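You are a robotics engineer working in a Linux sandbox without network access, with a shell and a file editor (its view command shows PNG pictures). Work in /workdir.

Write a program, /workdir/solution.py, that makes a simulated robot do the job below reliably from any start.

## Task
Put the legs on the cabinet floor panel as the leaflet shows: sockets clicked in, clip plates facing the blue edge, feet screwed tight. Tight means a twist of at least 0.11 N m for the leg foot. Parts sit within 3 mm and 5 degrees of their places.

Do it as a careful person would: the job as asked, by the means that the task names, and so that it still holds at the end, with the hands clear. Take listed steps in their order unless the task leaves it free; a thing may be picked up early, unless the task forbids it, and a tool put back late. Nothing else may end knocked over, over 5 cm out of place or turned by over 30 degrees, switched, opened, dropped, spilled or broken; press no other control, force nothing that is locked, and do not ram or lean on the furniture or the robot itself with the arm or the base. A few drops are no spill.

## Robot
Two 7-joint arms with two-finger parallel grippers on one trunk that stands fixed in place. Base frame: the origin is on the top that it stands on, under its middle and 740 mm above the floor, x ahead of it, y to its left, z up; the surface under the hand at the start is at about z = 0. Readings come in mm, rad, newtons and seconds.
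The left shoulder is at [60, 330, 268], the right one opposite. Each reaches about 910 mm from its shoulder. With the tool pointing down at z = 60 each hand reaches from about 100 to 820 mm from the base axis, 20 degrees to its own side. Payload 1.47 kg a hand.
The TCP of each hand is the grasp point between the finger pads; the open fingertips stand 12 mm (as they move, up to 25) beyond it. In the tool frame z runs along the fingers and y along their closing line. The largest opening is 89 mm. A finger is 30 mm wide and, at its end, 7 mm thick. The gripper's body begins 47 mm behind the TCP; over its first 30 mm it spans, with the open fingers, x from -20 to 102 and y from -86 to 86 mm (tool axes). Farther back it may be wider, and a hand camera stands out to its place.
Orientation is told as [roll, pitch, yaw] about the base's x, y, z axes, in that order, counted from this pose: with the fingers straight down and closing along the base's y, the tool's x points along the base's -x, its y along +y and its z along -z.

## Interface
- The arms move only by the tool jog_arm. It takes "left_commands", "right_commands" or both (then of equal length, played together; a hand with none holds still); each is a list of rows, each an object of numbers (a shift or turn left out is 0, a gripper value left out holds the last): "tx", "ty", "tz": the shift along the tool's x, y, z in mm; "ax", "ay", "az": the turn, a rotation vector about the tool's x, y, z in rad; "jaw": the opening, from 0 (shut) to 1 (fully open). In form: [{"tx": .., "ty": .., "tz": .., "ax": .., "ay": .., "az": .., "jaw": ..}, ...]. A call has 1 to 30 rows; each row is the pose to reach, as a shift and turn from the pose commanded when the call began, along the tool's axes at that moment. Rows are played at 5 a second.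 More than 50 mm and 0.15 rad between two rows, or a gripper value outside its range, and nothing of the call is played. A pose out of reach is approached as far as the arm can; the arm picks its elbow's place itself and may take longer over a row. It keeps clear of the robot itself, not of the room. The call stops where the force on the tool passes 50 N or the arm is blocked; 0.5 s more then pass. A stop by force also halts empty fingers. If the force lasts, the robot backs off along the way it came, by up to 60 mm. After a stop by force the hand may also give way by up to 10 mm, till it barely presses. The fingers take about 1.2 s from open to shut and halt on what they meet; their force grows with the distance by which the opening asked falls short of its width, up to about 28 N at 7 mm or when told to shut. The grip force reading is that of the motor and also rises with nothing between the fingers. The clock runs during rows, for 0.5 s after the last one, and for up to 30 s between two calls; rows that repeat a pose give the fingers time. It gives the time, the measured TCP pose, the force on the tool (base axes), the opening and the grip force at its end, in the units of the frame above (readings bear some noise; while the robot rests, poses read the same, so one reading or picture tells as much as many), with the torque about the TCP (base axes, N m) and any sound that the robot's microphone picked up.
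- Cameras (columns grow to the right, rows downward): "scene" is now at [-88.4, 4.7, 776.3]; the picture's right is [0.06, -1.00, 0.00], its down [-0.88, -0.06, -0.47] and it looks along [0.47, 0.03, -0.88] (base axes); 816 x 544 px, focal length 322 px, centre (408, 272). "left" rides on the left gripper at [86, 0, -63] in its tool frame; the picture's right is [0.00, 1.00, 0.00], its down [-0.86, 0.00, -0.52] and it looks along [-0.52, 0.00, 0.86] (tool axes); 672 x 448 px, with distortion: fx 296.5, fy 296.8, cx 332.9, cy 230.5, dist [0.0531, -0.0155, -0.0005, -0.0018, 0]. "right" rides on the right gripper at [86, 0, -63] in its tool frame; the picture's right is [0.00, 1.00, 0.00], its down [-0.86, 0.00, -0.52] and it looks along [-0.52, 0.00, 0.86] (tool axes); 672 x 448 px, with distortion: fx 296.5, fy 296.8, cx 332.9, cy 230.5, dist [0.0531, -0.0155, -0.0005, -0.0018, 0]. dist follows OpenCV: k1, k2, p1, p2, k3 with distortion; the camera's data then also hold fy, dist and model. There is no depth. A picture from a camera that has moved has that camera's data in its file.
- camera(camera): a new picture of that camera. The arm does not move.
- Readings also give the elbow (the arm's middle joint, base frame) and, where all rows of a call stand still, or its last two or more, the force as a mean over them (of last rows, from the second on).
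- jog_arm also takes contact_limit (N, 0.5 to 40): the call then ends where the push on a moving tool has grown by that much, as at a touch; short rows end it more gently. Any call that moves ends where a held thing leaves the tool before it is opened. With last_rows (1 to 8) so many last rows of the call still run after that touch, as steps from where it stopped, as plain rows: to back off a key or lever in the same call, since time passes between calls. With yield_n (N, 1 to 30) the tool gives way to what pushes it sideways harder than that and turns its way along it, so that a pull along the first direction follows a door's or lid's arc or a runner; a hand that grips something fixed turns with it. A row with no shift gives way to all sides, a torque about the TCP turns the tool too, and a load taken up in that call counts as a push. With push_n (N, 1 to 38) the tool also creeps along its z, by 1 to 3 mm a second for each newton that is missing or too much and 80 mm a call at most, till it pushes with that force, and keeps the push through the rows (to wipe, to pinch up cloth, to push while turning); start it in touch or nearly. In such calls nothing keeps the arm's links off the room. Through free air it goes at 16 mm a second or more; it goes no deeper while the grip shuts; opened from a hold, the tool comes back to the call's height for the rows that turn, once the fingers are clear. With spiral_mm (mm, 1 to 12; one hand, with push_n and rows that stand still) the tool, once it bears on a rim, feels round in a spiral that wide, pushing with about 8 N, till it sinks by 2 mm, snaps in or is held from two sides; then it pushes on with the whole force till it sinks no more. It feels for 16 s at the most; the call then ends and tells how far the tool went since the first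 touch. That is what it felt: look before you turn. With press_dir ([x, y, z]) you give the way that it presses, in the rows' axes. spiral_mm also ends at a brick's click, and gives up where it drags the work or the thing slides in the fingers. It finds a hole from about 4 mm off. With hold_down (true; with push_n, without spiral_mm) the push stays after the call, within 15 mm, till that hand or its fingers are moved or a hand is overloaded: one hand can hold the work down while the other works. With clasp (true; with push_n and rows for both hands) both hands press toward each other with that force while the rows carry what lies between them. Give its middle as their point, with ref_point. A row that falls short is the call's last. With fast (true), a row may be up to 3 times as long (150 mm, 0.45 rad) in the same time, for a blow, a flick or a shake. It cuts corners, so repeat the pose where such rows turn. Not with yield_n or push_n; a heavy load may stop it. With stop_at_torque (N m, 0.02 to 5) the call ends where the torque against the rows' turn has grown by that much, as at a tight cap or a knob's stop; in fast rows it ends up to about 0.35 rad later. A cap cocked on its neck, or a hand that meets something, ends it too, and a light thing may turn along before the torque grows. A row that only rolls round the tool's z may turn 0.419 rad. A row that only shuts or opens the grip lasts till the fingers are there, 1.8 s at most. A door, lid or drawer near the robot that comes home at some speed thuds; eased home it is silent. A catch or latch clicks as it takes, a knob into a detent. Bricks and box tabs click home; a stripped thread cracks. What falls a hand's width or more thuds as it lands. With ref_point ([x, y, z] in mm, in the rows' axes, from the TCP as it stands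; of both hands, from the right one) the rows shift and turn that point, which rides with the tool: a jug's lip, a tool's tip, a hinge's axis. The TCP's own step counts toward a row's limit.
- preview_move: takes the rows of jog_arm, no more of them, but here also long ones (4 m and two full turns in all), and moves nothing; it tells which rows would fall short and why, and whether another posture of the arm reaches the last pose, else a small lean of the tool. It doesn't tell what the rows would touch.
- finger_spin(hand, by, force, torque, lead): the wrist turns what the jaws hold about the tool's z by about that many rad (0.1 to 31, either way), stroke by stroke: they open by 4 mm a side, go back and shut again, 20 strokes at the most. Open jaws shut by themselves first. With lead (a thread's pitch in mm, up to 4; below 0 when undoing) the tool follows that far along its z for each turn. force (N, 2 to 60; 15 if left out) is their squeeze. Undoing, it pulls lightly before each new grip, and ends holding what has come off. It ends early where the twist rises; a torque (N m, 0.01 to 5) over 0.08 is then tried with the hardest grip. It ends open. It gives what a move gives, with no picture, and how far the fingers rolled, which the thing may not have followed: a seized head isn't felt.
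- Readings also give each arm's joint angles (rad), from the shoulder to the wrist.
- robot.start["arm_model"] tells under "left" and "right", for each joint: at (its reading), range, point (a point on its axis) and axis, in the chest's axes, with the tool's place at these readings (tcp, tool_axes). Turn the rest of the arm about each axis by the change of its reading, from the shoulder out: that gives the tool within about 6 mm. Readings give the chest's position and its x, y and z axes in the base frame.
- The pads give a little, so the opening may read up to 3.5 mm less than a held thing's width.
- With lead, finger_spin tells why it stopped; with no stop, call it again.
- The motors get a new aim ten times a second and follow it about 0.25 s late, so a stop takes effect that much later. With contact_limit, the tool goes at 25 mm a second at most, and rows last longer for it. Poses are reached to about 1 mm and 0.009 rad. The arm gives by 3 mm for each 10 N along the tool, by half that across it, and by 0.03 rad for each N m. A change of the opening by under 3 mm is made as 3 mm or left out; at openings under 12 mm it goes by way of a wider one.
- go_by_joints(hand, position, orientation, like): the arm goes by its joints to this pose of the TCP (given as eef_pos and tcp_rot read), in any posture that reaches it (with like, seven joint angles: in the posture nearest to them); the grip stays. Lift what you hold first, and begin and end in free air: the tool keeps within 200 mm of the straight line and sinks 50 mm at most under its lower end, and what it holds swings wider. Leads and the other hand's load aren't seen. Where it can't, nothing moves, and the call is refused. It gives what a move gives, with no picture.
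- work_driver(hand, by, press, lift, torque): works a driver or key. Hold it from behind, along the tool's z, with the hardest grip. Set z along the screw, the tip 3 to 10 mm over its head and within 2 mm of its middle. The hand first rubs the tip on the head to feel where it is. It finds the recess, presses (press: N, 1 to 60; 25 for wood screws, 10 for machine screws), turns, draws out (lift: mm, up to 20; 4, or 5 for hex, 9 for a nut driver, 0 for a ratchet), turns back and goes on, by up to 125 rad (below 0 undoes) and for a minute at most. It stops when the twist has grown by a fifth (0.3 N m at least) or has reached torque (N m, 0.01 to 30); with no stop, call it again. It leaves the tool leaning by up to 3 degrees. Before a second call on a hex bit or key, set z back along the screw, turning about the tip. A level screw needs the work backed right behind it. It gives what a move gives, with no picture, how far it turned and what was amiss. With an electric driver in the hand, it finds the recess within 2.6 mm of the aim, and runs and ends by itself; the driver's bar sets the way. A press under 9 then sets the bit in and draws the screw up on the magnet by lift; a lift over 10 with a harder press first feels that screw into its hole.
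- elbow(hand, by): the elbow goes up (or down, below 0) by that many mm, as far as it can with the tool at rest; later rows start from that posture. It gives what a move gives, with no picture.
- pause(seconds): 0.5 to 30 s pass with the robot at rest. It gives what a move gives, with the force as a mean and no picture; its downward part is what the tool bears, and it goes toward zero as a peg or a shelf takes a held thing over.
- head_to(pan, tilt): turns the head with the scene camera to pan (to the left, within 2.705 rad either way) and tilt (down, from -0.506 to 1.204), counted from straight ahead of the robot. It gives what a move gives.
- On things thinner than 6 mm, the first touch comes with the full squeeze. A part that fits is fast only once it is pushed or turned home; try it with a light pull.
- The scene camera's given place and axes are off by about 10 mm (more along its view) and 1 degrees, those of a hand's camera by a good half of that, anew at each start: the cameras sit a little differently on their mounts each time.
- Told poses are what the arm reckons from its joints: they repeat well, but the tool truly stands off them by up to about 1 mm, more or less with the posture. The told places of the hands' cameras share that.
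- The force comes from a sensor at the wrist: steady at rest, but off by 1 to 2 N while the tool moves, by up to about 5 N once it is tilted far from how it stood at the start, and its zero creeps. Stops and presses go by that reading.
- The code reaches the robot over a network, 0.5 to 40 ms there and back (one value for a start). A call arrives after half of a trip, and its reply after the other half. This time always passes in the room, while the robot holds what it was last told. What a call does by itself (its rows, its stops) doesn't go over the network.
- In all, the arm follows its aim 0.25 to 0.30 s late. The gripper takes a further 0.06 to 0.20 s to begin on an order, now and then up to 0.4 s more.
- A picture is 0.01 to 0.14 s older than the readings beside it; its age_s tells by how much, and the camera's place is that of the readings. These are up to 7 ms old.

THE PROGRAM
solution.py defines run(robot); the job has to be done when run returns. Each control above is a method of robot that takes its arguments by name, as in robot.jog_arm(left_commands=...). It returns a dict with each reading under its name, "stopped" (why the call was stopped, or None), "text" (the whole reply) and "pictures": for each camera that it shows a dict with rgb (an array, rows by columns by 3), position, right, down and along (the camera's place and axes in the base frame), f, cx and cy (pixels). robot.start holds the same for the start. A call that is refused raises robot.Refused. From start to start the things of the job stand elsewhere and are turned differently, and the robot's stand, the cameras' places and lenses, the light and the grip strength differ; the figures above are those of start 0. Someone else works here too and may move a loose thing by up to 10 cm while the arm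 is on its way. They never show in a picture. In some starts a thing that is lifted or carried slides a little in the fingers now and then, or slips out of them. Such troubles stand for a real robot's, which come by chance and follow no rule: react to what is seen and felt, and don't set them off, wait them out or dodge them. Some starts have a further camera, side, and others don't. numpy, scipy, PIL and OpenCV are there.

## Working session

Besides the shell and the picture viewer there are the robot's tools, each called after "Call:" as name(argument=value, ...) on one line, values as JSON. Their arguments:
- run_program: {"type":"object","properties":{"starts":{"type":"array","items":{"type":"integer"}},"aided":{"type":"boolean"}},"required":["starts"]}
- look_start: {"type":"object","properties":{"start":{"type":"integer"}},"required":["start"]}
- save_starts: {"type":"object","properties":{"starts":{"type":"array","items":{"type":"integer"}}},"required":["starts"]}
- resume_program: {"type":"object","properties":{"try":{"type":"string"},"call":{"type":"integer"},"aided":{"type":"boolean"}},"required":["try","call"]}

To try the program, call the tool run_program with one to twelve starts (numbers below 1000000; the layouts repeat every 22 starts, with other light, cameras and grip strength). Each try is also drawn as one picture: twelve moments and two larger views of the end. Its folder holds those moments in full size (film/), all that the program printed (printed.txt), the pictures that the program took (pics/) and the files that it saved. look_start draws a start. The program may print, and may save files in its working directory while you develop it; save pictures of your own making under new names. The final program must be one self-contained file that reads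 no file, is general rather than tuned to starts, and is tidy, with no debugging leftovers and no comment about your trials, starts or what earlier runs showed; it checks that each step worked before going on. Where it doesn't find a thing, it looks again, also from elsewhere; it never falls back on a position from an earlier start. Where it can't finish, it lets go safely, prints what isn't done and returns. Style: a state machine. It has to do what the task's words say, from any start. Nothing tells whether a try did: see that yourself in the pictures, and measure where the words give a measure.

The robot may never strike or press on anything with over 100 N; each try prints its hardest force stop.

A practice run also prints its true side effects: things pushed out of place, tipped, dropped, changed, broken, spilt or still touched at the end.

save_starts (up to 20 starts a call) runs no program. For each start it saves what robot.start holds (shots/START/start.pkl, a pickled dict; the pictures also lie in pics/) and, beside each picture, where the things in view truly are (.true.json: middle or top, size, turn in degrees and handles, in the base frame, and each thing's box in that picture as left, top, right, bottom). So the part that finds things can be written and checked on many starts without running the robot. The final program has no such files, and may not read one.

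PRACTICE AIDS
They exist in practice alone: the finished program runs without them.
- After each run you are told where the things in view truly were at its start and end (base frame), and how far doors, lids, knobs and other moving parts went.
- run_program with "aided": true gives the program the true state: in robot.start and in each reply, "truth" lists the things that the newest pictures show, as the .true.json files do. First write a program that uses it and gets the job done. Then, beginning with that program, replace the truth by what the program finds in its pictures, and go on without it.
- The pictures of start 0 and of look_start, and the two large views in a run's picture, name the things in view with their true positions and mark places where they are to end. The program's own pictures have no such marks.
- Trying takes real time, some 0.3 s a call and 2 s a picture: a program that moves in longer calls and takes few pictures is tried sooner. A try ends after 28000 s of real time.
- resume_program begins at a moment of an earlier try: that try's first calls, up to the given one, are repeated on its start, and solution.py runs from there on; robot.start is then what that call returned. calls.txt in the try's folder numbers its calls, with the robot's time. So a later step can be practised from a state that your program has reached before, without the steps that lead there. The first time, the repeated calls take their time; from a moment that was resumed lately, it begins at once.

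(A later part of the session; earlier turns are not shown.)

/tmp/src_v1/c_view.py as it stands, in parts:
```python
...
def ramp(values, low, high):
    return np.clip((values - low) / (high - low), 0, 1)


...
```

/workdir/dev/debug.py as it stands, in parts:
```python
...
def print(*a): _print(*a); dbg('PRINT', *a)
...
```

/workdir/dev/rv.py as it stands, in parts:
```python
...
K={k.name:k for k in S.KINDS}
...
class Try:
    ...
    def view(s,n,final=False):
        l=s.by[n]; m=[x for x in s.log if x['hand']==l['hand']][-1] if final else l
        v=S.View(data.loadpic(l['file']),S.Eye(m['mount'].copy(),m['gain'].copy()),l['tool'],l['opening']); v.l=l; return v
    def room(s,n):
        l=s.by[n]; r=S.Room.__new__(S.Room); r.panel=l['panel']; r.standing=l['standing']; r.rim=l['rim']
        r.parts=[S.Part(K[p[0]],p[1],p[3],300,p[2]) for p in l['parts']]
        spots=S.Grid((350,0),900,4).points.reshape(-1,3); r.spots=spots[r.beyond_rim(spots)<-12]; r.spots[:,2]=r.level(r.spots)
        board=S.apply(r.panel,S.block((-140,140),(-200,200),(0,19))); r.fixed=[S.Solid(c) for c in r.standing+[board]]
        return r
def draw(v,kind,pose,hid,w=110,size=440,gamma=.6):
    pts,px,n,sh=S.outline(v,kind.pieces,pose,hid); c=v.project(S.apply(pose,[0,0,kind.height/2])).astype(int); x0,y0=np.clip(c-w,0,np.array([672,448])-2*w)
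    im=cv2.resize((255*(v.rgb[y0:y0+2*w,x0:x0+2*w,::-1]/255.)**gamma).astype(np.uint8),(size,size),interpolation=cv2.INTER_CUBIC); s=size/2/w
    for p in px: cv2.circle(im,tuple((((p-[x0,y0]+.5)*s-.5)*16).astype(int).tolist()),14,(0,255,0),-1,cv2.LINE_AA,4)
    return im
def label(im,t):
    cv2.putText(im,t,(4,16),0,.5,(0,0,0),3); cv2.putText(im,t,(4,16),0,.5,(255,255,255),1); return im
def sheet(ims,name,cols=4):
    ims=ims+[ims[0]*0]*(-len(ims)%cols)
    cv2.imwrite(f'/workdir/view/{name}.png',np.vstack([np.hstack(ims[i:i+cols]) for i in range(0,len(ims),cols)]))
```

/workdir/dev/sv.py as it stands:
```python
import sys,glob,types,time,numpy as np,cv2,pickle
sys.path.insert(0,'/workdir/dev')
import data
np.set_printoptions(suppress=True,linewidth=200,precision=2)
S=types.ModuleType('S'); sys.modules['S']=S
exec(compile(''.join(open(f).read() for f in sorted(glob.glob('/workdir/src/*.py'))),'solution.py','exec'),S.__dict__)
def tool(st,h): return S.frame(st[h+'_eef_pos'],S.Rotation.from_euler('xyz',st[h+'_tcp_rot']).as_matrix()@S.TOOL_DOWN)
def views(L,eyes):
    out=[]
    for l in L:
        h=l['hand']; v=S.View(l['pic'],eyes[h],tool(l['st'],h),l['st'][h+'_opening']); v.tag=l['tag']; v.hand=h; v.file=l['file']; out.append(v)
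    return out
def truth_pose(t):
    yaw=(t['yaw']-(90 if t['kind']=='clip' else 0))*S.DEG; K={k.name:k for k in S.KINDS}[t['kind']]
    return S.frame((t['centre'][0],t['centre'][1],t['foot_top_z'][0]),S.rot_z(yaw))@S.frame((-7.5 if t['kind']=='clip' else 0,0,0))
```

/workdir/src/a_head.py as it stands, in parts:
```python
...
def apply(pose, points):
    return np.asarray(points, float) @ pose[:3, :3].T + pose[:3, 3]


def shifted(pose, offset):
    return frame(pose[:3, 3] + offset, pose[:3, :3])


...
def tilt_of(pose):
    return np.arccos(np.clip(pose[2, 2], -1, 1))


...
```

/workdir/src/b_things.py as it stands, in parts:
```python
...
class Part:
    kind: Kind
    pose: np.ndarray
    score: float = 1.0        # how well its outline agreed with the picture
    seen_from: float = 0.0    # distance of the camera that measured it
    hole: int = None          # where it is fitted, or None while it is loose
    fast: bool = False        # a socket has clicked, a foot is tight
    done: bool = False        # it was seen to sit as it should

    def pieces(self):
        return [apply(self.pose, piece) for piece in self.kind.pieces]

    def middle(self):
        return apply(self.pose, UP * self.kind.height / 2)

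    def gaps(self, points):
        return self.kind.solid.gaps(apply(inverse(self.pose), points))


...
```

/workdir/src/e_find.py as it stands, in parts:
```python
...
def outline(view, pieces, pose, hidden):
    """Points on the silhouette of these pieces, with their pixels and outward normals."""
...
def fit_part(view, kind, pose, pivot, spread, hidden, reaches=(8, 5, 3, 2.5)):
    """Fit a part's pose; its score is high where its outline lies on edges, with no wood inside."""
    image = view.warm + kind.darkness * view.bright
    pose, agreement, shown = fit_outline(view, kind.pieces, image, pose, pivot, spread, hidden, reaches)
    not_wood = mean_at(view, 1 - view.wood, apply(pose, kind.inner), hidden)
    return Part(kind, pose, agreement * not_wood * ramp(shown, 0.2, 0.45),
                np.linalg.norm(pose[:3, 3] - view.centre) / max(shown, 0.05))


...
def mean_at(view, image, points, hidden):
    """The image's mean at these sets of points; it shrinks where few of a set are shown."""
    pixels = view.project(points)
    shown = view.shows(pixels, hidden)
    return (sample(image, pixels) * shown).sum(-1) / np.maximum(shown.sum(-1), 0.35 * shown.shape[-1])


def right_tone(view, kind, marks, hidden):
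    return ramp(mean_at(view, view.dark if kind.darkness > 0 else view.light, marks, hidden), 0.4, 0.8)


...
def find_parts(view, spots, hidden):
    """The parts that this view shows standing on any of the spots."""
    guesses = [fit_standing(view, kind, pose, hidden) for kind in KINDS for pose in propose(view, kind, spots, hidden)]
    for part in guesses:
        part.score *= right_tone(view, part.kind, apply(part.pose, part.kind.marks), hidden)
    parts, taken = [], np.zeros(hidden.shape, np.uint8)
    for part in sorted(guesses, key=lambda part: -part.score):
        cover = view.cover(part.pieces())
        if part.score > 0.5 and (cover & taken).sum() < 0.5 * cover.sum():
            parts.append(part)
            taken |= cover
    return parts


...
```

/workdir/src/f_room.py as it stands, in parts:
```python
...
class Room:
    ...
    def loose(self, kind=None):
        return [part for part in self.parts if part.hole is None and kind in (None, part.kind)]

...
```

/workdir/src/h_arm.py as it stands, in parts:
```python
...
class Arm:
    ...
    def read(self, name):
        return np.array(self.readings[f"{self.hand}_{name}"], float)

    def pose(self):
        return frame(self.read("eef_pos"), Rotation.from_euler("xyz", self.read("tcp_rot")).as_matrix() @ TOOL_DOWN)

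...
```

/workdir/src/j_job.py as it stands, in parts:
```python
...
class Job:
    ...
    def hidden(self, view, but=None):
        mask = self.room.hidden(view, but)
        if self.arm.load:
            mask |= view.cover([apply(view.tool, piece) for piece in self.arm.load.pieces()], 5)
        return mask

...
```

Call:
run_program(starts=[2,3,5,11])

```text
start 2: the program ran to its end; ended at 1385 s after 913 calls; force stops 0; side effects: none; picture: runs/025_start2/film.png
truly, at the start (base frame, mm): cabinet leg middle [345.0, 343.0, 52.0], turned 61.0 degrees; toe kick clip middle [81.0, 164.0, 10.0], turned 157.0 degrees; cabinet leg middle [526.0, -429.0, 52.0], turned 163.0 degrees; toe kick clip middle [130.0, -52.0, 10.0], turned -134.0 degrees; cabinet leg middle [470.0, 431.0, 52.0], turned -172.0 degrees; cabinet leg middle [418.0, -321.0, 52.0], turned -75.0 degrees; leg socket middle [340.0, 435.0, 18.0], turned -13.0 degrees; leg foot middle [427.0, 358.0, 19.0], turned 7.0 degrees; leg socket middle [522.0, -332.0, 18.0], turned -152.0 degrees; leg foot middle [245.0, -376.0, 19.0], turned 176.0 degrees; leg socket middle [571.0, 327.0, 18.0], turned 61.0 degrees; leg foot middle [210.0, 313.0, 19.0], turned 118.0 degrees; leg socket middle [383.0, -236.0, 18.0], turned 180.0 degrees; leg foot middle [198.0, -257.0, 19.0], turned -56.0 degrees; leaflet middle [558.0, 1.0, 133.0], turned -91.0 degrees
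truly, at the end (base frame, mm): cabinet leg middle [225.0, 160.0, 78.0], turned -31.0 degrees; toe kick clip middle [218.0, 159.0, 53.0], turned -89.0 degrees; cabinet leg middle [395.0, -120.0, 78.0], turned -92.0 degrees; toe kick clip middle [219.0, -121.0, 53.0], turned -89.0 degrees; cabinet leg middle [395.0, 160.0, 78.0], turned 74.0 degrees; cabinet leg middle [225.0, -120.0, 78.0], turned -64.0 degrees; leg socket middle [395.0, 160.0, 26.0], turned 166.0 degrees; leg foot middle [225.0, 160.0, 125.0], turned -55.0 degrees; leg socket middle [225.0, -120.0, 26.0], turned -62.0 degrees; leg foot middle [225.0, -120.0, 125.0], turned -125.0 degrees; leg socket middle [225.0, 160.0, 26.0], turned -29.0 degrees; leg foot middle [395.0, 160.0, 125.0], turned 26.0 degrees; leg socket middle [395.0, -120.0, 26.0], turned -90.0 degrees; leg foot middle [395.0, -120.0, 125.0], turned 1.0 degrees
Setback: the foot is not in its place
Not done: foot 4

start 3: the program ran to its end; ended at 602 s after 449 calls; force stops 0; side effects: none; picture: runs/025_start3/film.png
truly, at the start (base frame, mm): cabinet leg middle [447.0, 366.0, 52.0], turned -28.0 degrees; toe kick clip middle [370.0, 448.0, 10.0], turned 100.0 degrees; cabinet leg middle [318.0, -149.0, 53.0], turned 166.0 degrees; toe kick clip middle [378.0, -358.0, 10.0], turned -177.0 degrees; cabinet leg middle [517.0, 434.0, 52.0], turned 148.0 degrees; cabinet leg middle [352.0, -212.0, 52.0], turned 122.0 degrees; leg socket middle [331.0, 348.0, 18.0], turned 80.0 degrees; leg foot middle [195.0, 148.0, 19.0], turned -117.0 degrees; leg socket middle [258.0, -321.0, 18.0], turned 55.0 degrees; leg foot middle [186.0, -115.0, 19.0], turned 81.0 degrees; leg socket middle [492.0,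 570.0, 18.0], turned 15.0 degrees; leg foot middle [194.0, 339.0, 19.0], turned 80.0 degrees; leg socket middle [527.0, -189.0, 18.0], turned -175.0 degrees; leg foot middle [169.0, -391.0, 19.0], turned 169.0 degrees; leaflet middle [610.0, 97.0, 133.0], turned -87.0 degrees
truly, at the end (base frame, mm): cabinet leg middle [275.0, -70.0, 78.0], turned 6.0 degrees; toe kick clip middle [370.0, 448.0, 10.0], turned 100.0 degrees; cabinet leg middle [318.0, -149.0, 53.0], turned 166.0 degrees; toe kick clip middle [378.0, -358.0, 10.0], turned -177.0 degrees; cabinet leg middle [445.0, 210.0, 78.0], turned 16.0 degrees; cabinet leg middle [275.0, 210.0, 78.0], turned 171.0 degrees; leg socket middle [275.0, 210.0, 26.0], turned 80.0 degrees; leg foot middle [195.0, 148.0, 19.0], turned -117.0 degrees; leg socket middle [445.0, -70.0, 26.0], turned -125.0 degrees; leg foot middle [186.0, -115.0, 19.0], turned 81.0 degrees; leg socket middle [445.0, 210.0, 26.0], turned -165.0 degrees; leg foot middle [194.0, 339.0, 19.0], turned 80.0 degrees; leg socket middle [275.0, -70.0, 26.0], turned -84.0 degrees; leg foot middle [169.0, -391.0, 19.0], turned 169.0 degrees
Not done: leg 4, clip 1, clip 2, foot 1, foot 2, foot 3, foot 4

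start 5: the program ran to its end; ended at 676 s after 447 calls; force stops 0; side effects: none; picture: runs/025_start5/film.png
truly, at the start (base frame, mm): cabinet leg middle [195.0, 339.0, 52.0], turned 54.0 degrees; cabinet leg middle [478.0, -230.0, 52.0], turned -157.0 degrees; toe kick clip middle [167.0, -157.0, 10.0], turned 79.0 degrees; cabinet leg middle [367.0, 521.0, 52.0], turned 100.0 degrees; cabinet leg middle [482.0, -305.0, 52.0], turned 124.0 degrees; leg socket middle [90.0, 68.0, 18.0], turned -177.0 degrees; leg foot middle [433.0, 438.0, 19.0], turned 43.0 degrees; leg socket middle [284.0, -183.0, 18.0], turned 139.0 degrees; leg foot middle [266.0, -393.0, 19.0], turned 99.0 degrees; leg socket middle [548.0, 434.0, 18.0], turned 153.0 degrees; leg foot middle [276.0, 418.0, 19.0], turned -46.0 degrees; leg socket middle [383.0, -177.0, 18.0], turned 150.0 degrees; leg foot middle [603.0, -178.0, 19.0], turned 133.0 degrees; leaflet middle [574.0, 128.0, 133.0], turned -87.0 degrees
truly, at the end (base frame, mm): cabinet leg middle [395.0, -20.0, 78.0], turned -130.0 degrees; toe kick clip middle [105.0, 515.0, 10.0], turned 133.0 degrees; cabinet leg middle [225.0, -20.0, 78.0], turned -119.0 degrees; toe kick clip middle [167.0, -157.0, 10.0], turned 79.0 degrees; cabinet leg middle [395.0, 260.0, 78.0], turned -27.0 degrees; cabinet leg middle [225.0, 260.0, 78.0], turned 2.0 degrees; leg socket middle [225.0, 260.0, 26.0], turned 92.0 degrees; leg foot middle [433.0, 438.0, 19.0], turned 43.0 degrees; leg socket middle [395.0, -20.0, 26.0], turned -131.0 degrees; leg foot middle [266.0, -393.0, 19.0], turned 99.0 degrees; leg socket middle [395.0, 260.0, 26.0], turned 64.0 degrees; leg foot middle [276.0, 418.0, 19.0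], turned -46.0 degrees; leg socket middle [225.0, -20.0, 26.0], turned 150.0 degrees; leg foot middle [603.0, -178.0, 19.0], turned 133.0 degrees
Setback: the leg is not in its place
Not done: leg 4, clip 1, clip 2, foot 1, foot 2, foot 3, foot 4

start 11: the program ran to its end; ended at 707 s after 455 calls; force stops 13, the hardest at 131 N; side effects: none; picture: runs/025_start11/film.png
truly, at the start (base frame, mm): cabinet leg middle [383.0, 615.0, 52.0], turned 101.0 degrees; toe kick clip middle [165.0, 398.0, 10.0], turned 128.0 degrees; cabinet leg middle [324.0, -237.0, 52.0], turned -45.0 degrees; toe kick clip middle [55.0, -132.0, 10.0], turned 94.0 degrees; cabinet leg middle [182.0, 552.0, 52.0], turned 80.0 degrees; cabinet leg middle [53.0, -204.0, 52.0], turned -85.0 degrees; leg socket middle [292.0, 568.0, 18.0], turned -23.0 degrees; leg foot middle [53.0, 228.0, 19.0], turned -119.0 degrees; leg socket middle [231.0, -320.0, 18.0], turned -106.0 degrees; leg foot middle [144.0, -68.0, 19.0], turned -55.0 degrees; leg socket middle [540.0, 462.0, 18.0], turned -110.0 degrees; leg foot middle [72.0, 432.0, 19.0], turned 33.0 degrees; leg socket middle [240.0, -168.0, 18.0], turned -82.0 degrees; leg foot middle [411.0, -185.0, 19.0], turned -70.0 degrees; leaflet middle [525.0, 131.0, 133.0], turned -93.0 degrees
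truly, at the end (base frame, mm): cabinet leg middle [305.0, 190.0, 38.0], turned -64.0 degrees; toe kick clip middle [165.0, 398.0, 10.0], turned 128.0 degrees; cabinet leg middle [256.0, 254.0, 38.0], turned -18.0 degrees; toe kick clip middle [55.0, -132.0, 10.0], turned 94.0 degrees; cabinet leg middle [138.0, 252.0, 38.0], turned -92.0 degrees; cabinet leg middle [53.0, -204.0, 52.0], turned -85.0 degrees; leg socket middle [345.0, 310.0, 26.0], turned 157.0 degrees; leg foot middle [39.0, 217.0, 19.0], turned -130.0 degrees; leg socket middle [175.0, 310.0, 26.0], turned -105.0 degrees; leg foot middle [144.0, -68.0, 19.0], turned -55.0 degrees; leg socket middle [345.0, 30.0, 26.0], turned -108.0 degrees; leg foot middle [72.0, 432.0, 19.0], turned 33.0 degrees; leg socket middle [175.0, 30.0, 26.0], turned -83.0 degrees; leg foot middle [411.0, -185.0, 19.0], turned -70.0 degrees
red one
Setback: the left arm did not arrive: stopped in row 4 (left hand): the force on the tool passed its limit at 63 N (the readings are from after the stop); the commanded pose is now the measured one
Setback: the left arm did not arrive: stopped in row 3 (left hand): the force on the tool passed its limit at 50 N (the readings are from after the stop); the commanded pose is now the measured one
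Setback: the left arm did not arrive: stopped in row 3 (left hand): the force on the tool passed its limit at 50 N (the readings are from after the stop); the commanded pose is now the measured one
Setback: the left arm did not arrive: stopped in row 4 (left hand): the force on the tool passed its limit at 50 N (the readings are from after the stop); the commanded pose is now the measured one
Setback: the left arm did not arrive: stopped in row 3 (left hand): the force on the tool passed its limit at 54 N (the readings are from after the stop); the commanded pose is now the measured one
Setback: the leg did not go in
Setback: the left arm did not arrive: stopped in row 4 (left hand): the force on the tool passed its limit at 57 N (the readings are from after the stop); the commanded pose is now the measured one
Setback: there is no free spot on the panel
Setback: there is no free spot on the panel
Setback: there is no free spot on the panel
Setback: there is no free spot on the panel
Setback: there is no free spot on the panel
Setback: there is no free spot on the panel
Setback: there is no free spot on the panel
Setback: there is no free spot on the panel
Setback: there is no free spot on the panel
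Setback: there is no free spot on the panel
Setback: there is no free spot on the panel
Setback: there is no free spot on the panel
Setback: there is no free spot on the panel
Setback: there is no free spot on the panel
Setback: there is no free spot on the panel
Setback: there is no free spot on the panel
Setback: there is no free spot on the panel
Setback: there is no free spot on the panel
Setback: there is no free spot on the panel
Setback: there is no free spot on the panel
Setback: there is no free spot on the panel
Setback: there is no free spot on the panel
Setback: there is no free spot on the panel
Setback: there is no free spot on the panel
Setback: there is no free spot on the panel
Setback: there is no free spot on the panel
Setback: there is no free spot on the panel
Not done: leg 1, leg 2, leg 3, leg 4, clip 1, clip 2, foot 1, foot 2, foot 3, foot 4
```

```bash
cd /workdir/runs && grep -n "^==\|PRINT\|fitted\|  load" 025_start11/debug.txt | cut -c1-170 | head -90
```

```text
1:== survey cpu0
26:== calibrate_closely cpu5
47:== choose cpu16
49:== pick cpu16 right socket [239.0, -168.2, 0.0] hole 1 lean 0 room 17 op 60
58:== choose cpu17
60:== pick cpu18 right socket [322.8, -122.0, 0.0] hole 1 lean 0 room 17 op 60
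71:  load socket s1.00 in tool [0.43, -0.23, 42.58] ax[-0.3, -0.1] yaw40.2 moved [-0.2, 0.1, -0.1] [0.0, -0.0, -0.0]
72:== aim cpu18
77:  load socket s0.87 in tool [0.76, -0.46, 49.23] ax[-0.9, -0.1] yaw40.2 moved [0.1, 0.4, -6.7] [0.4, -0.5, -0.0]
79:== insert cpu18
83:== click cpu18
88:== let_go cpu18
94:== check cpu18
97:  fitted socket 1 s1.00 off [-0.3, -0.2, 0.3] [0.1, -0.2, 6.8]
98:== choose cpu18
100:== pick cpu19 right socket [231.1, -320.7, 0.0] hole 0 lean 30 room 17 op 60
114:  load socket s0.68 in tool [12.69, -0.17, 44.28] ax[-28.8, 0.4] yaw0.3 moved [-0.6, 0.2, -0.2] [0.0, -0.2, 0.0]
115:== aim cpu20
120:  load socket s0.69 in tool [12.78, -0.27, 44.7] ax[-28.9, 0.4] yaw0.3 moved [-0.1, 0.1, -0.4] [0.0, -0.1, 0.0]
122:== insert cpu20
131:== click cpu20
136:== let_go cpu20
144:== check cpu20
147:  fitted socket 0 s1.00 off [-0.1, -0.3, 0.1] [0.2, -0.0, 75.3]
148:== choose cpu20
154:== pick cpu21 left socket [291.7, 567.7, 0.0] hole 2 lean 0 room 17 op 60
166:  load socket s0.88 in tool [0.37, -0.13, 41.55] ax[0.2, -0.1] yaw60.0 moved [-0.0, 0.2, 0.1] [0.0, -0.0, -0.0]
167:== aim cpu21
172:  load socket s1.00 in tool [0.01, 0.18, 41.65] ax[0.2, -0.1] yaw60.0 moved [0.1, -0.5, -0.1] [0.0, -0.0, -0.0]
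174:== insert cpu22
178:== click cpu22
181:== let_go cpu22
186:== check cpu22
189:  fitted socket 2 s1.00 off [0.2, 0.2, 0.5] [-0.1, 0.2, 67.1]
190:== choose cpu22
192:== pick cpu22 left socket [539.4, 462.6, 0.0] hole 3 lean 0 room 17 op 60
205:  load socket s0.98 in tool [-0.49, -0.12, 40.99] ax[0.2, 0.2] yaw40.0 moved [0.0, 0.2, 0.4] [-0.0, 0.0, -0.0]
206:== aim cpu27
212:  load socket s0.72 in tool [0.32, -0.42, 43.27] ax[-1.5, 0.2] yaw40.0 moved [0.4, 0.8, -2.3] [1.1, -1.3, 0.0]
214:== insert cpu28
218:== click cpu28
223:== let_go cpu28
229:== check cpu28
232:  fitted socket 3 s1.00 off [-0.3, -0.2, 0.5] [0.0, -0.3, 71.7]
233:== choose cpu28
235:== pick cpu30 left leg [182.4, 551.4, 0.0] hole 0 lean 30 room 17 op 52
248:  load leg s0.64 in tool [25.07, 0.45, 67.69] ax[-28.7, -0.7] yaw73.8 moved [0.3, -0.5, 0.6] [-0.2, -0.6, -1.0]
249:== aim cpu31
254:  load leg s0.59 in tool [25.06, 0.4, 67.5] ax[-28.7, -0.7] yaw73.9 moved [-0.0, 0.1, 0.2] [0.0, -0.1, -0.1]
256:  fitted socket 0 s1.00 off [-0.1, 0.4, 0.2] [-0.2, -0.1, -0.1]
257:== insert cpu31
262:== let_go cpu31
266:== check cpu31
269:  fitted leg 0 s0.20 off [-0.3, 0.2, -0.2] [-0.3, -0.3, 0.0]
270:PRINT Setback: the leg is not in its place
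271:== recover cpu31
276:== choose cpu32
278:== pick cpu34 left leg [382.4, 614.9, 0.0] hole 0 lean 30 room 17 op 52
293:  load leg s0.79 in tool [25.39, 0.27, 67.93] ax[-28.7, -0.5] yaw34.9 moved [0.0, -0.3, 0.4] [-0.5, -0.2, -1.0]
294:== aim cpu35
299:  load leg s0.51 in tool [25.24, 0.16, 67.84] ax[-28.7, -0.5] yaw34.9 moved [-0.1, 0.0, 0.2] [-0.0, -0.0, -0.1]
301:  fitted socket 0 s0.86 off [-0.2, 0.4, 0.2] [-0.3, -0.1, 31.3]
302:== insert cpu35
304:PRINT Setback: the left arm did not arrive: stopped in row 5 (left hand): the force on the tool passed its limit at 57 N (the readings are from after the stop); the c
305:== recover cpu35
307:== aim cpu35
311:  load leg s0.12 in tool [25.38, 0.79, 67.81] ax[-28.7, -1.2] yaw-4.3 moved [0.4, -0.5, -0.0] [-0.7, -0.2, 34.8]
313:  fitted socket 0 s0.86 off [-0.2, 0.4, 0.3] [-0.3, -0.1, 30.2]
314:== insert cpu35
316:PRINT Setback: the left arm did not arrive: stopped in row 3 (left hand): the force on the tool passed its limit at 66 N (the readings are from after the stop); the c
317:== recover cpu35
319:== aim cpu36
323:  load leg s0.18 in tool [25.37, -1.37, 67.83] ax[-28.7, 1.2] yaw-81.9 moved [0.1, 2.2, 0.0] [2.0, -1.8, 76.2]
325:  fitted socket 0 s0.92 off [-0.2, 0.4, 0.4] [-0.3, 0.1, 87.0]
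326:== insert cpu36
328:PRINT Setback: the left arm did not arrive: stopped in row 3 (left hand): the force on the tool passed its limit at 59 N (the readings are from after the stop); the c
329:== recover cpu36
331:== aim cpu36
332:== put_down cpu36
336:  load leg s0.02 in tool [25.1, -3.84, 67.83] ax[-28.4, 4.0] yaw-135.8 moved [2.4, 0.7, 0.1] [-0.7, -2.8, 58.8]
342:== choose cpu37
344:== pick cpu37 left leg [259.7, 169.7, 19.0] hole 0 lean 30 room 17 op 52
355:  load leg s0.72 in tool [24.78, 0.37, 67.74] ax[-28.6, -0.8] yaw-122.9 moved [-0.4, 0.1, 0.2] [0.4, 0.6, 16.8]
356:== aim cpu38
361:  load leg s0.60 in tool [43.18, -0.0, 52.78] ax[-46.2, -0.2] yaw-151.7 moved [-13.8, -18.9, 3.8] [-14.4, 19.4, 34.6]
363:  fitted socket 0 s0.80 off [0.0, 0.3, 0.5] [-0.2, 0.1, 36.1]
364:== insert cpu38
366:PRINT Setback: the left arm did not arrive: stopped in row 4 (left hand): the force on the tool passed its limit at 131 N (the readings are from after the stop); the 
367:== recover cpu38
369:== aim cpu38
```

View /workdir/runs/025_start11/film.png

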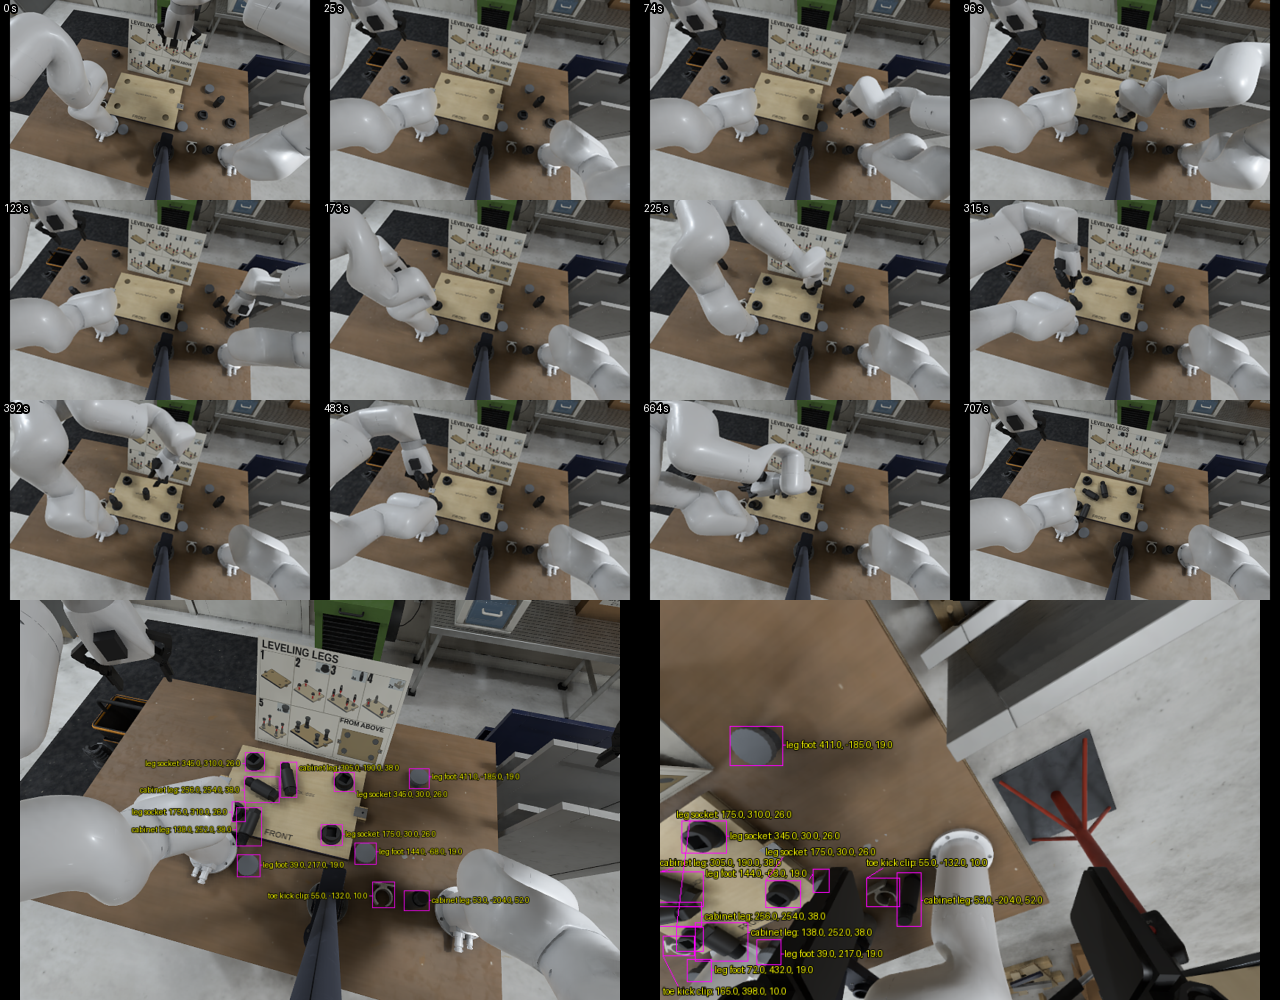

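```bash
cd /workdir/runs && for s in 2 3 5; do echo START $s; grep -n "^== pick\|^== search\|^== trim\|^== regrip\|PRINT\|fitted\|  load" 025_start$s/debug.txt | sed 's/ in tool.*moved/ moved/; s/cpu[0-9]* //; s/ room.*//; s/, /,/g' | grep -v "load.* moved \[-\?0\.[0-9],-\?0\.[0-9],-\?0\.[0-9]\]" | cut -c1-130; done
```

```text
START 2
47:== pick right socket [521.4,-332.6,0.0] hole 1 lean 0
82:  fitted socket 1 s1.00 off [-0.0,-0.1,0.0] [0.1,0.0,28.4]
85:== pick right socket [382.9,-238.0,0.0] hole 3 lean 0
122:  fitted socket 3 s1.00 off [-0.0,-0.3,0.2] [0.2,0.0,-0.3]
127:== pick left socket [571.6,324.8,0.0] hole 0 lean 0
168:  fitted socket 0 s1.00 off [0.0,0.3,0.6] [-0.2,0.1,60.7]
171:== pick left socket [340.9,434.3,0.0] hole 2 lean 0
210:  fitted socket 2 s1.00 off [-0.0,-0.0,0.3] [-0.0,-0.0,76.7]
213:== pick left leg [345.6,343.0,0.0] hole 0 lean 0
234:  fitted socket 0 s1.00 off [0.3,0.1,0.9] [-0.0,0.2,-0.0]
247:  fitted leg 0 s0.95 off [-0.0,0.1,0.3] [-0.2,-0.0,-0.0]
250:== pick left leg [470.4,428.4,0.0] hole 2 lean 0
269:  fitted socket 2 s1.00 off [0.2,0.1,1.0] [0.1,0.1,89.3]
282:  fitted leg 2 s0.99 off [0.0,0.0,0.5] [-0.1,0.1,0.0]
287:== pick right leg [417.2,-320.7,0.0] hole 1 lean 0
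306:  fitted socket 1 s1.00 off [-0.0,-0.0,0.1] [0.0,-0.1,-0.0]
322:  fitted leg 1 s1.00 off [-0.0,-0.1,-0.4] [0.2,-0.1,-0.0]
325:== pick right leg [525.0,-429.7,0.0] hole 3 lean 0
347:  fitted socket 3 s1.00 off [0.0,-0.1,0.3] [0.1,0.0,0.4]
361:  fitted leg 3 s1.00 off [0.1,-0.0,0.5] [0.1,0.3,-0.0]
366:== pick left clip [78.9,157.6,0.0] hole None lean -20
389:== pick left clip [309.8,18.8,19.0] hole 0 lean 0
400:  load clip s0.65 moved [-1.2,0.3,-0.7] [0.0,-0.0,-0.9]
419:  fitted clip 0 s0.81 off [-1.3,0.4,2.4] [-0.1,-0.3,-2.4]
420:== trim cpu31
434:  fitted clip 0 s0.87 off [-0.4,0.4,1.5] [0.0,-0.1,0.8]
439:== pick right clip [134.4,-57.6,0.0] hole None lean 0
455:  load clip s0.61 moved [1.0,-0.0,0.1] [-0.0,-0.0,0.9]
463:== pick right clip [309.8,18.8,19.0] hole 1 lean 0
498:  fitted clip 1 s0.53 off [-0.1,-0.1,-0.1] [0.1,-0.0,-5.9]
499:== trim cpu34
515:  fitted clip 1 s0.78 off [-0.7,0.4,1.9] [-0.0,-0.3,1.4]
520:== pick left foot [427.8,357.3,0.0] hole 0 lean 0
599:  fitted foot 0 s1.00 off [0.0,-0.1,0.4] [0.1,0.0,-0.0]
602:== pick left foot [210.9,312.6,0.0] hole None lean 20
628:== pick left foot [309.8,18.8,19.0] hole 2 lean 0
711:  fitted foot 2 s0.95 off [-0.1,-0.1,0.0] [0.2,-0.1,0.0]
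716:== pick right foot [244.0,-376.9,0.0] hole None lean 20
741:== pick right foot [309.8,18.8,19.0] hole 1 lean 0
847:  fitted foot 1 s0.99 off [-0.2,-0.0,0.7] [-0.0,-0.2,-0.0]
850:== pick right foot [197.4,-258.6,0.0] hole None lean 20
875:== pick right foot [309.8,18.8,19.0] hole 3 lean 0
967:  fitted foot 3 s0.00 off [-0.1,0.1,1.2] [-0.1,-0.1,-0.0]
968:PRINT Setback: the foot is not in its place
976:== search cpu52
1001:== search cpu56
1024:== search cpu59
1047:== search cpu62
1070:== search cpu66
1093:== search cpu70
1116:== search cpu73
1139:== search cpu77
1162:== search cpu80
1164:PRINT Not done: foot 4
START 3
49:== pick right socket [527.8,-188.4,0.0] hole 1 lean 0
84:  fitted socket 1 s1.00 off [0.1,-0.2,-0.1] [0.1,0.1,5.9]
89:== pick left socket [331.3,348.8,0.0] hole 0 lean 0
131:  fitted socket 0 s1.00 off [-0.3,0.3,0.3] [-0.3,-0.0,79.6]
134:== pick left socket [492.2,571.5,0.0] hole 2 lean 0
175:  fitted socket 2 s1.00 off [0.2,0.2,0.0] [-0.1,0.1,15.5]
178:== pick left socket [258.9,-320.6,0.0] hole 3 lean 0
221:  fitted socket 3 s1.00 off [0.1,-0.1,0.1] [0.1,0.0,54.7]
224:== pick left leg [351.4,-210.5,0.0] hole 0 lean 0
244:  fitted socket 0 s1.00 off [0.2,0.2,0.2] [-0.2,0.1,0.3]
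255:  fitted leg 0 s0.98 off [0.1,0.0,0.1] [-0.1,0.2,0.0]
258:== pick left leg [516.9,435.2,0.0] hole 2 lean 0
280:  fitted socket 2 s1.00 off [0.2,0.3,0.3] [-0.2,0.1,-0.1]
292:  fitted leg 2 s0.60 off [0.0,0.1,0.3] [-0.2,0.0,0.0]
295:== pick left leg [446.6,366.6,0.0] hole 1 lean 0
317:  fitted socket 1 s0.95 off [-0.3,-0.1,0.5] [0.0,-0.2,-0.1]
328:  fitted leg 1 s0.98 off [0.0,-0.1,0.2] [-0.0,0.0,0.0]
331:== pick left leg [316.8,-151.4,0.0] hole 3 lean 0
338:== search cpu28
363:== pick left leg [317.0,-150.5,0.0] hole 3 lean 0
370:== search cpu32
395:== pick left leg [316.6,-152.5,0.0] hole 3 lean 0
402:== search cpu37
427:== pick left leg [317.4,-152.4,0.0] hole 3 lean 0
434:== search cpu41
459:== pick left leg [316.7,-152.0,0.0] hole 3 lean 0
466:== search cpu46
491:== pick left leg [316.5,-151.9,0.0] hole 3 lean 0
498:== search cpu51
523:== pick left leg [316.8,-140.5,19.0] hole 3 lean 0
530:== search cpu55
555:== pick left leg [316.9,-151.3,0.0] hole 3 lean 0
562:== search cpu59
587:== pick left leg [316.9,-151.7,0.0] hole 3 lean 0
594:== search cpu64
598:PRINT Not done: leg 4,clip 1,clip 2,foot 1,foot 2,foot 3,foot 4
START 5
51:== pick right socket [89.8,68.4,0.0] hole 0 lean 0
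88:  fitted socket 0 s0.99 off [-0.3,0.3,0.5] [-0.2,-0.2,2.3]
91:== pick right socket [382.1,-177.5,0.0] hole 1 lean 0
130:  fitted socket 1 s1.00 off [-0.2,-0.2,0.6] [0.0,-0.2,60.5]
133:== pick right socket [284.1,-183.1,0.0] hole 3 lean 0
170:  fitted socket 3 s1.00 off [0.2,-0.2,0.6] [0.2,0.1,49.1]
175:== pick left socket [547.1,433.6,0.0] hole 2 lean 0
213:  fitted socket 2 s1.00 off [0.1,0.3,-0.1] [-0.1,0.1,63.5]
218:== pick right leg [481.7,-304.7,0.0] hole 0 lean 0
238:  fitted socket 0 s1.00 off [-0.2,0.5,1.0] [-0.3,-0.1,-0.3]
252:  fitted leg 0 s0.73 off [-0.0,-0.1,0.2] [0.3,-0.0,-0.0]
255:== pick right leg [477.3,-229.5,0.0] hole 1 lean 0
275:  fitted socket 1 s1.00 off [-0.2,0.0,0.9] [0.0,-0.1,0.9]
293:  fitted leg 1 s0.96 off [-0.1,-0.0,0.2] [0.0,-0.3,0.0]
298:== pick left leg [367.1,520.4,0.0] hole 2 lean 0
317:  fitted socket 2 s1.00 off [-0.0,-0.1,-0.6] [0.0,0.0,0.3]
327:  fitted leg 2 s0.87 off [-0.0,-0.0,-1.1] [-0.0,-0.1,-0.0]
330:== pick left leg [195.4,337.5,0.0] hole None lean 20
356:== pick left leg [309.9,119.9,19.0] hole 3 lean 0
373:  fitted socket 3 s1.00 off [-0.1,-0.0,-0.7] [0.1,-0.0,0.3]
393:  fitted leg 3 s0.29 off [-0.0,-0.1,0.5] [0.3,-0.2,0.0]
394:PRINT Setback: the leg is not in its place
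402:== search cpu44
427:== search cpu63
450:== search cpu81
473:== search cpu99
496:== search cpu116
519:== search cpu134
542:== search cpu150
565:== search cpu167
588:== search cpu182
590:PRINT Not done: leg 4,clip 1,clip 2,foot 1,foot 2,foot 3,foot 4
```

```bash
cd /workdir/dev && cat > t41.py <<'E'
from rv import *
ims=[]
for tag,idx in (('025_start11',4),('025_start5',7),('025_start2',-1),('025_start3',5)):
    T=Try(tag); l=[l for l in T.log if l['state']=='check'][idx]; v=T.view(l['n']); r=T.room(l['n']); part=r.parts[-1]
    hid=r.hidden(v,part); f=S.fit_part(v,part.kind,part.pose,part.pose,(.4,.4,3,.01,.01,0),hid)
    pts,px,n,sh=S.outline(v,part.kind.pieces,f.pose,hid)
    nw=S.mean_at(v,1-v.wood,S.apply(f.pose,part.kind.inner),hid)
    print(tag,l['n'],part.kind.name,'score',round(f.score,2),'shown',round(sh,2),'notwood',round(nw,2))
    im=draw(v,part.kind,f.pose,hid,w=220,size=500); ims.append(label(im,tag))
T=Try('025_start3'); ls=[l for l in T.log if l['state']=='pick']
for l in ls[-2:]:
    v=T.view(l['n']); ims.append(label(cv2.resize(v.rgb[:,112:560,::-1],(500,500)),f"3 pick {l['n']}"))
sheet(ims,'a',3)
E
python3 t41.py; sed -n 331,340p ../runs/025_start3/debug.txt | cut -c1-200
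```

```text
025_start11 199 leg score 0.21 shown 0.32 notwood 0.63
025_start5 281 leg score 0.26 shown 0.28 notwood 0.86
025_start2 747 foot score 0.01 shown 0.21 notwood 0.19
025_start3 212 leg score 0.64 shown 0.36 notwood 0.97
== pick cpu27 left leg [316.8, -151.4, 0.0] hole 3 lean 0 room 17 op 52
   236 t332 l jog1  [273.6 -70.7 190.3] [-0.2 -0.1 -143.1] F[-0.1 0.0 0.4] T[-0.01 -0.02 0.00] op52.4  
   237 t335 l go_  [316.2 -151.3 174.5] [0.0 -0.1 118.6] F[-0.2 -0.3 0.6] T[0.03 -0.04 0.02] op52.4  
   238 look
   239 t336 l jog1  [317.2 -151.3 175.3] [0.0 -0.2 118.6] F[-0.3 -0.1 0.5] T[-0.00 -0.05 0.01] op52.4  
== choose cpu28
  loose [('f', 194.0, 340.0, 1.0), ('c', 363.0, 448.0, 0.7), ('f', 186.0, -115.0, 1.0), ('f', 195.0, 148.0, 0.7), ('f', 168.0, -391.0, 0.9), ('c', 379.0, -364.0, 0.7)]
== search cpu28
   240 t338 l jog1  [317.2 -151.3 175.3] [0.0 -0.2 118.1] F[-0.1 -0.1 0.5] T[0.01 -0.03 0.01] op88.8  
   241 t340 l go_  [292.9 465.5 349.8] [-0.1 0.1 -149.9] F[0.0 -0.4 0.5] T[0.06 0.00 0.01] op88.8  
```

View /workdir/view/a.png

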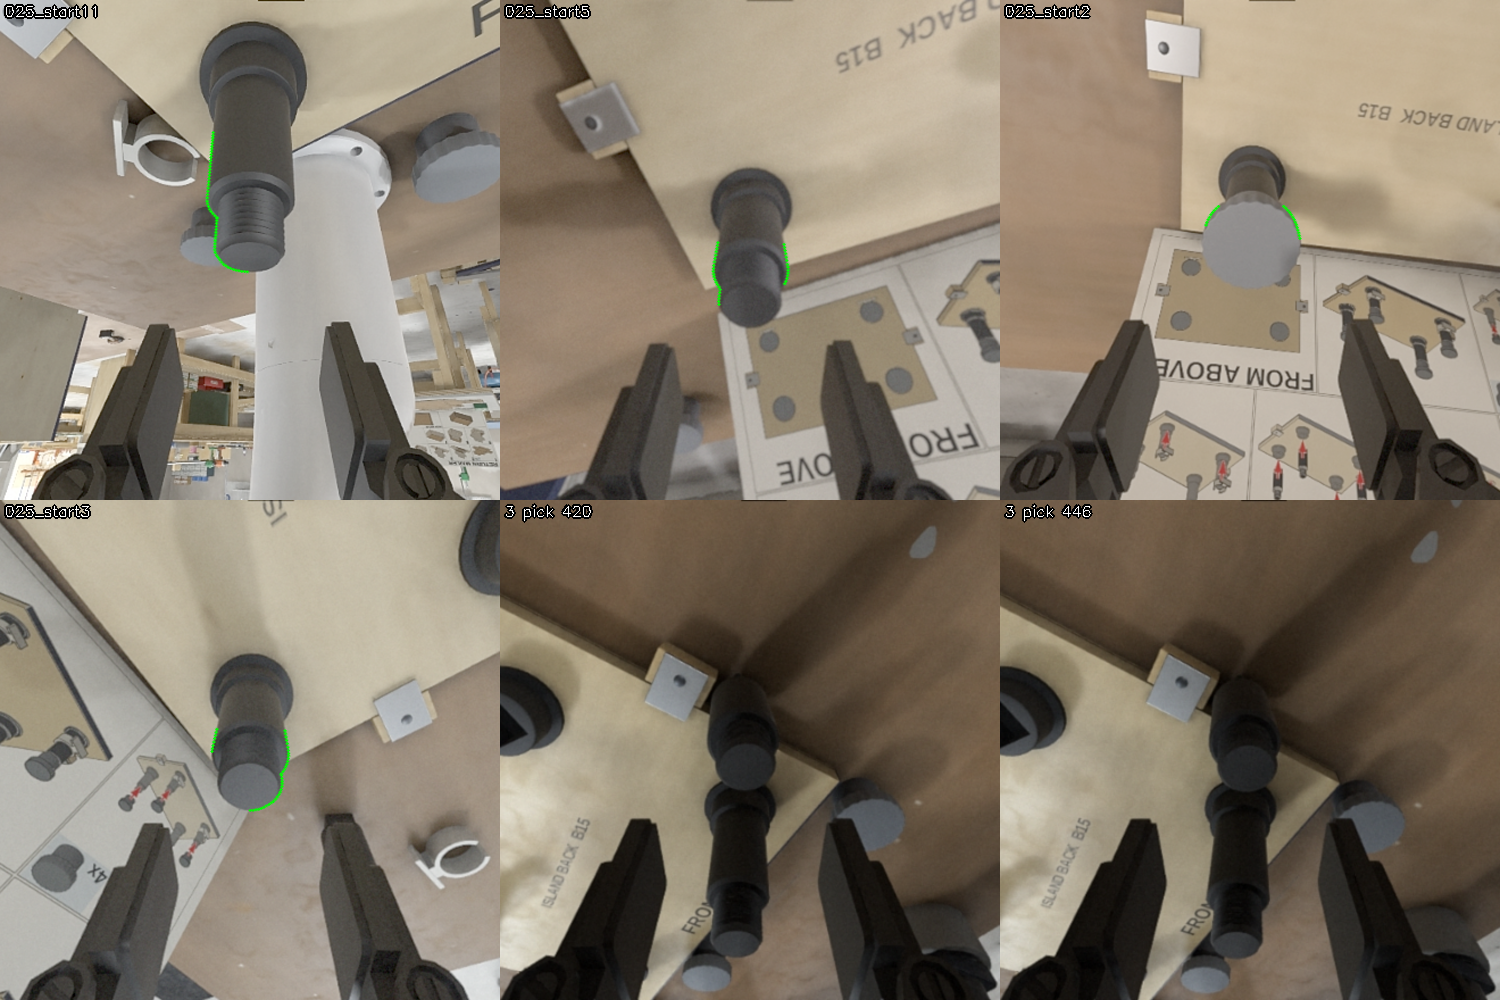

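```bash
cd /workdir && python3 - <<'E'
s=open('src/b_things.py').read()
s=s.replace('''    seen_from: float = 0.0    # distance of the camera that measured it
''','''    shown: float = 1.0        # the share of its outline that the picture showed
    seen_from: float = 0.0    # distance of the camera that measured it, counted larger the less was shown
''')
open('src/b_things.py','w').write(s)
s=open('src/e_find.py').read()
s=s.replace('''    not_wood = mean_at(view, 1 - view.wood, apply(pose, kind.inner), hidden)
    return Part(kind, pose, agreement * not_wood * ramp(shown, 0.2, 0.45),
                np.linalg.norm(pose[:3, 3] - view.centre) / max(shown, 0.05))
''','''    not_wood = mean_at(view, 1 - view.wood, apply(pose, kind.inner), view.fingers)
    return Part(kind, pose, agreement * not_wood * ramp(shown, 0.1, 0.25), shown,
                np.linalg.norm(pose[:3, 3] - view.centre) / max(shown, 0.05))
''')
s=s.replace('''        part.score *= right_tone(view, part.kind, apply(part.pose, part.kind.marks), hidden)
''','''        part.score *= right_tone(view, part.kind, apply(part.pose, part.kind.marks), hidden) * ramp(part.shown, 0.2, 0.45)
''')
open('src/e_find.py','w').write(s)
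s=open('dev/rv.py').read()
s=s.replace("S.Part(K[p[0]],p[1],p[3],300,p[2])","S.Part(K[p[0]],p[1],p[3],1,300,p[2])")
open('dev/rv.py','w').write(s)
E
cd dev && cat > t42.py <<'E'
from rv import *
for tag in ('025_start11','025_start5','025_start2','025_start3'):
    T=Try(tag)
    for l in [l for l in T.log if l['state']=='check']:
        v=T.view(l['n']); r=T.room(l['n']); part=r.parts[-1]; out=[]
        if part.kind is S.SOCKET: continue
        for mode in (0,1):
            if mode: r.standing=[]
            hid=r.hidden(v,part); sp=(.8,.8,2,.01,.01,.2) if part.kind is S.CLIP else (.4,.4,3,.01,.01,0)
            fs=[S.fit_part(v,part.kind,p,p,sp,hid) for p in (S.shifted(part.pose,S.UP*h) for h in (0,8,16,24))]
            out.append(f"sh{fs[0].shown:.2f} "+' '.join(f"{f.score:.2f}/{f.pose[2,3]-part.pose[2,3]:+.1f}" for f in fs))
        print(tag[9:],l['n'],part.kind.name,' | '.join(out))
E
python3 t42.py
```

```text
11 199 leg sh0.32 0.71/-0.3 0.45/+10.8 0.42/+13.2 0.35/+24.4 | sh0.62 0.83/-0.0 0.50/+5.8 0.40/+13.4 0.31/+23.9
5 185 leg sh0.56 0.61/-1.0 0.61/-0.1 0.15/+15.6 0.16/+23.4 | sh0.56 0.61/-1.0 0.61/-0.1 0.15/+15.6 0.16/+23.4
5 213 leg sh0.56 0.91/-0.0 0.92/+0.7 0.24/+14.0 0.20/+22.5 | sh0.56 0.91/-0.0 0.92/+0.7 0.24/+14.0 0.20/+22.5
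5 234 leg sh0.57 0.78/-1.0 0.78/-0.4 0.20/+12.6 0.23/+23.9 | sh0.57 0.78/-1.0 0.78/-0.4 0.20/+12.6 0.23/+23.9
5 281 leg sh0.28 0.99/-0.7 0.99/+0.5 0.58/+15.1 0.42/+23.9 | sh0.57 0.97/-0.8 0.96/-0.2 0.28/+16.0 0.27/+17.9
2 180 leg sh0.59 0.88/+0.7 0.87/+1.4 0.19/+15.1 0.21/+25.4 | sh0.59 0.88/+0.7 0.87/+1.4 0.19/+15.1 0.21/+25.4
2 202 leg sh0.56 0.89/+0.8 0.89/+1.4 0.25/+10.2 0.16/+24.0 | sh0.56 0.89/+0.8 0.89/+1.4 0.25/+10.2 0.16/+24.0
2 229 leg sh0.56 0.74/-0.3 0.74/+0.3 0.15/+15.8 0.13/+24.0 | sh0.56 0.74/-0.3 0.74/+0.3 0.15/+15.8 0.13/+24.0
2 255 leg sh0.55 0.89/+0.4 0.89/+1.2 0.20/+14.8 0.14/+24.0 | sh0.55 0.89/+0.4 0.89/+1.2 0.20/+14.8 0.14/+24.0
2 295 clip sh0.61 0.81/+2.3 0.67/+6.8 0.31/+19.5 0.27/+24.7 | sh0.61 0.81/+2.3 0.67/+6.8 0.31/+19.5 0.27/+24.7
2 306 clip sh0.59 0.82/+1.4 0.77/+4.0 0.32/+19.4 0.28/+22.2 | sh0.59 0.82/+1.4 0.77/+4.0 0.32/+19.4 0.28/+22.2
2 352 clip sh0.41 0.86/-0.1 0.80/+4.5 0.28/+16.4 0.26/+22.9 | sh0.41 0.86/-0.1 0.80/+4.5 0.28/+16.4 0.26/+22.9
2 365 clip sh0.60 0.74/+2.0 0.71/+4.7 0.32/+20.2 0.27/+23.3 | sh0.60 0.74/+2.0 0.71/+4.7 0.32/+20.2 0.27/+23.3
2 436 foot sh0.67 1.00/+0.2 1.00/+0.5 1.00/+0.8 0.04/+21.7 | sh0.67 1.00/+0.2 1.00/+0.5 1.00/+0.8 0.04/+21.7
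2 529 foot sh0.56 0.99/-0.3 1.00/+0.2 1.00/+0.7 0.13/+17.8 | sh0.76 0.87/-0.2 0.87/+0.1 0.24/+8.4 0.14/+14.7
2 646 foot sh0.52 0.99/+0.7 0.99/+1.2 0.97/+1.8 0.08/+21.4 | sh0.73 0.86/+0.7 0.86/+1.1 0.20/+12.2 0.16/+16.1
2 747 foot sh0.21 0.71/+1.1 0.55/+5.3 0.23/+11.2 0.03/+21.8 | sh0.75 0.88/+0.4 0.88/+0.7 0.88/+1.1 0.17/+12.0
3 188 leg sh0.57 0.82/+0.1 0.83/+0.7 0.23/+7.9 0.13/+24.0 | sh0.57 0.82/+0.1 0.83/+0.7 0.23/+7.9 0.13/+24.0
3 212 leg sh0.36 0.93/+0.3 0.93/+1.1 0.28/+15.2 0.25/+24.1 | sh0.59 0.93/+0.1 0.93/+0.7 0.24/+10.6 0.22/+24.0
3 235 leg sh0.58 0.95/+0.4 0.95/+1.0 0.22/+14.3 0.23/+23.6 | sh0.58 0.95/+0.4 0.95/+1.0 0.22/+14.3 0.23/+23.6
```

```bash
cd /workdir/dev && cat > t43.py <<'E'
from rv import *
T=Try('025_start3'); ls=[l for l in T.log if l['state']=='pick'][-9:]; ims=[]
for l in ls[::2]:
    v=T.view(l['n']); r=T.room(l['n']); part=[p for p in r.loose(S.LEG)][0]; out=[]
    for mode in (0,1):
        if mode: r.standing=[]
        hid=r.hidden(v)
        for sp in ((8,8,0,0,0,.3),(8,8,0,.05,.05,.3)):
            piv=part.pose
            f=S.fit_part(v,part.kind,part.pose,piv,sp,hid); out.append(f"s{f.score:.2f} sh{f.shown:.2f} {f.middle().round(1)} t{S.tilt_of(f.pose)/S.DEG:.1f}")
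            if l is ls[0]: ims.append(draw(v,part.kind,f.pose,hid,w=110,size=330,gamma=.5))
    print(l['n'],' | '.join(out))
sheet(ims,'a',4)
E
python3 t43.py
```

```text
238 s0.30 sh0.82 [ 316.8 -149.5   52.5] t0.0 | s0.53 sh0.75 [ 318.1 -149.4   52.4] t3.5 | s0.30 sh0.82 [ 316.8 -149.5   52.5] t0.0 | s0.52 sh0.82 [ 319.  -149.2   52.3] t4.5
290 s0.32 sh0.82 [ 316.7 -149.9   52.5] t0.0 | s0.60 sh0.76 [ 318.1 -149.3   52.4] t3.9 | s0.32 sh0.82 [ 316.7 -149.9   52.5] t0.0 | s0.59 sh0.82 [ 319.  -149.6   52.3] t4.5
342 s0.27 sh0.82 [ 316.9 -150.1   52.5] t0.0 | s0.53 sh0.76 [ 318.2 -149.8   52.4] t3.7 | s0.27 sh0.82 [ 316.9 -150.1   52.5] t0.0 | s0.51 sh0.82 [ 319.2 -150.1   52.3] t4.4
394 s0.13 sh0.74 [ 315.7 -146.    71.5] t0.0 | s0.20 sh0.81 [ 317.2 -148.8   71.2] t5.6 | s0.13 sh0.74 [ 315.7 -146.    71.5] t0.0 | s0.20 sh0.81 [ 317.2 -148.8   71.2] t5.6
446 s0.32 sh0.81 [ 316.9 -149.9   52.5] t0.0 | s0.55 sh0.75 [ 318.5 -149.6   52.4] t3.8 | s0.32 sh0.81 [ 316.9 -149.9   52.5] t0.0 | s0.53 sh0.83 [ 319.1 -149.8   52.4] t4.3
```

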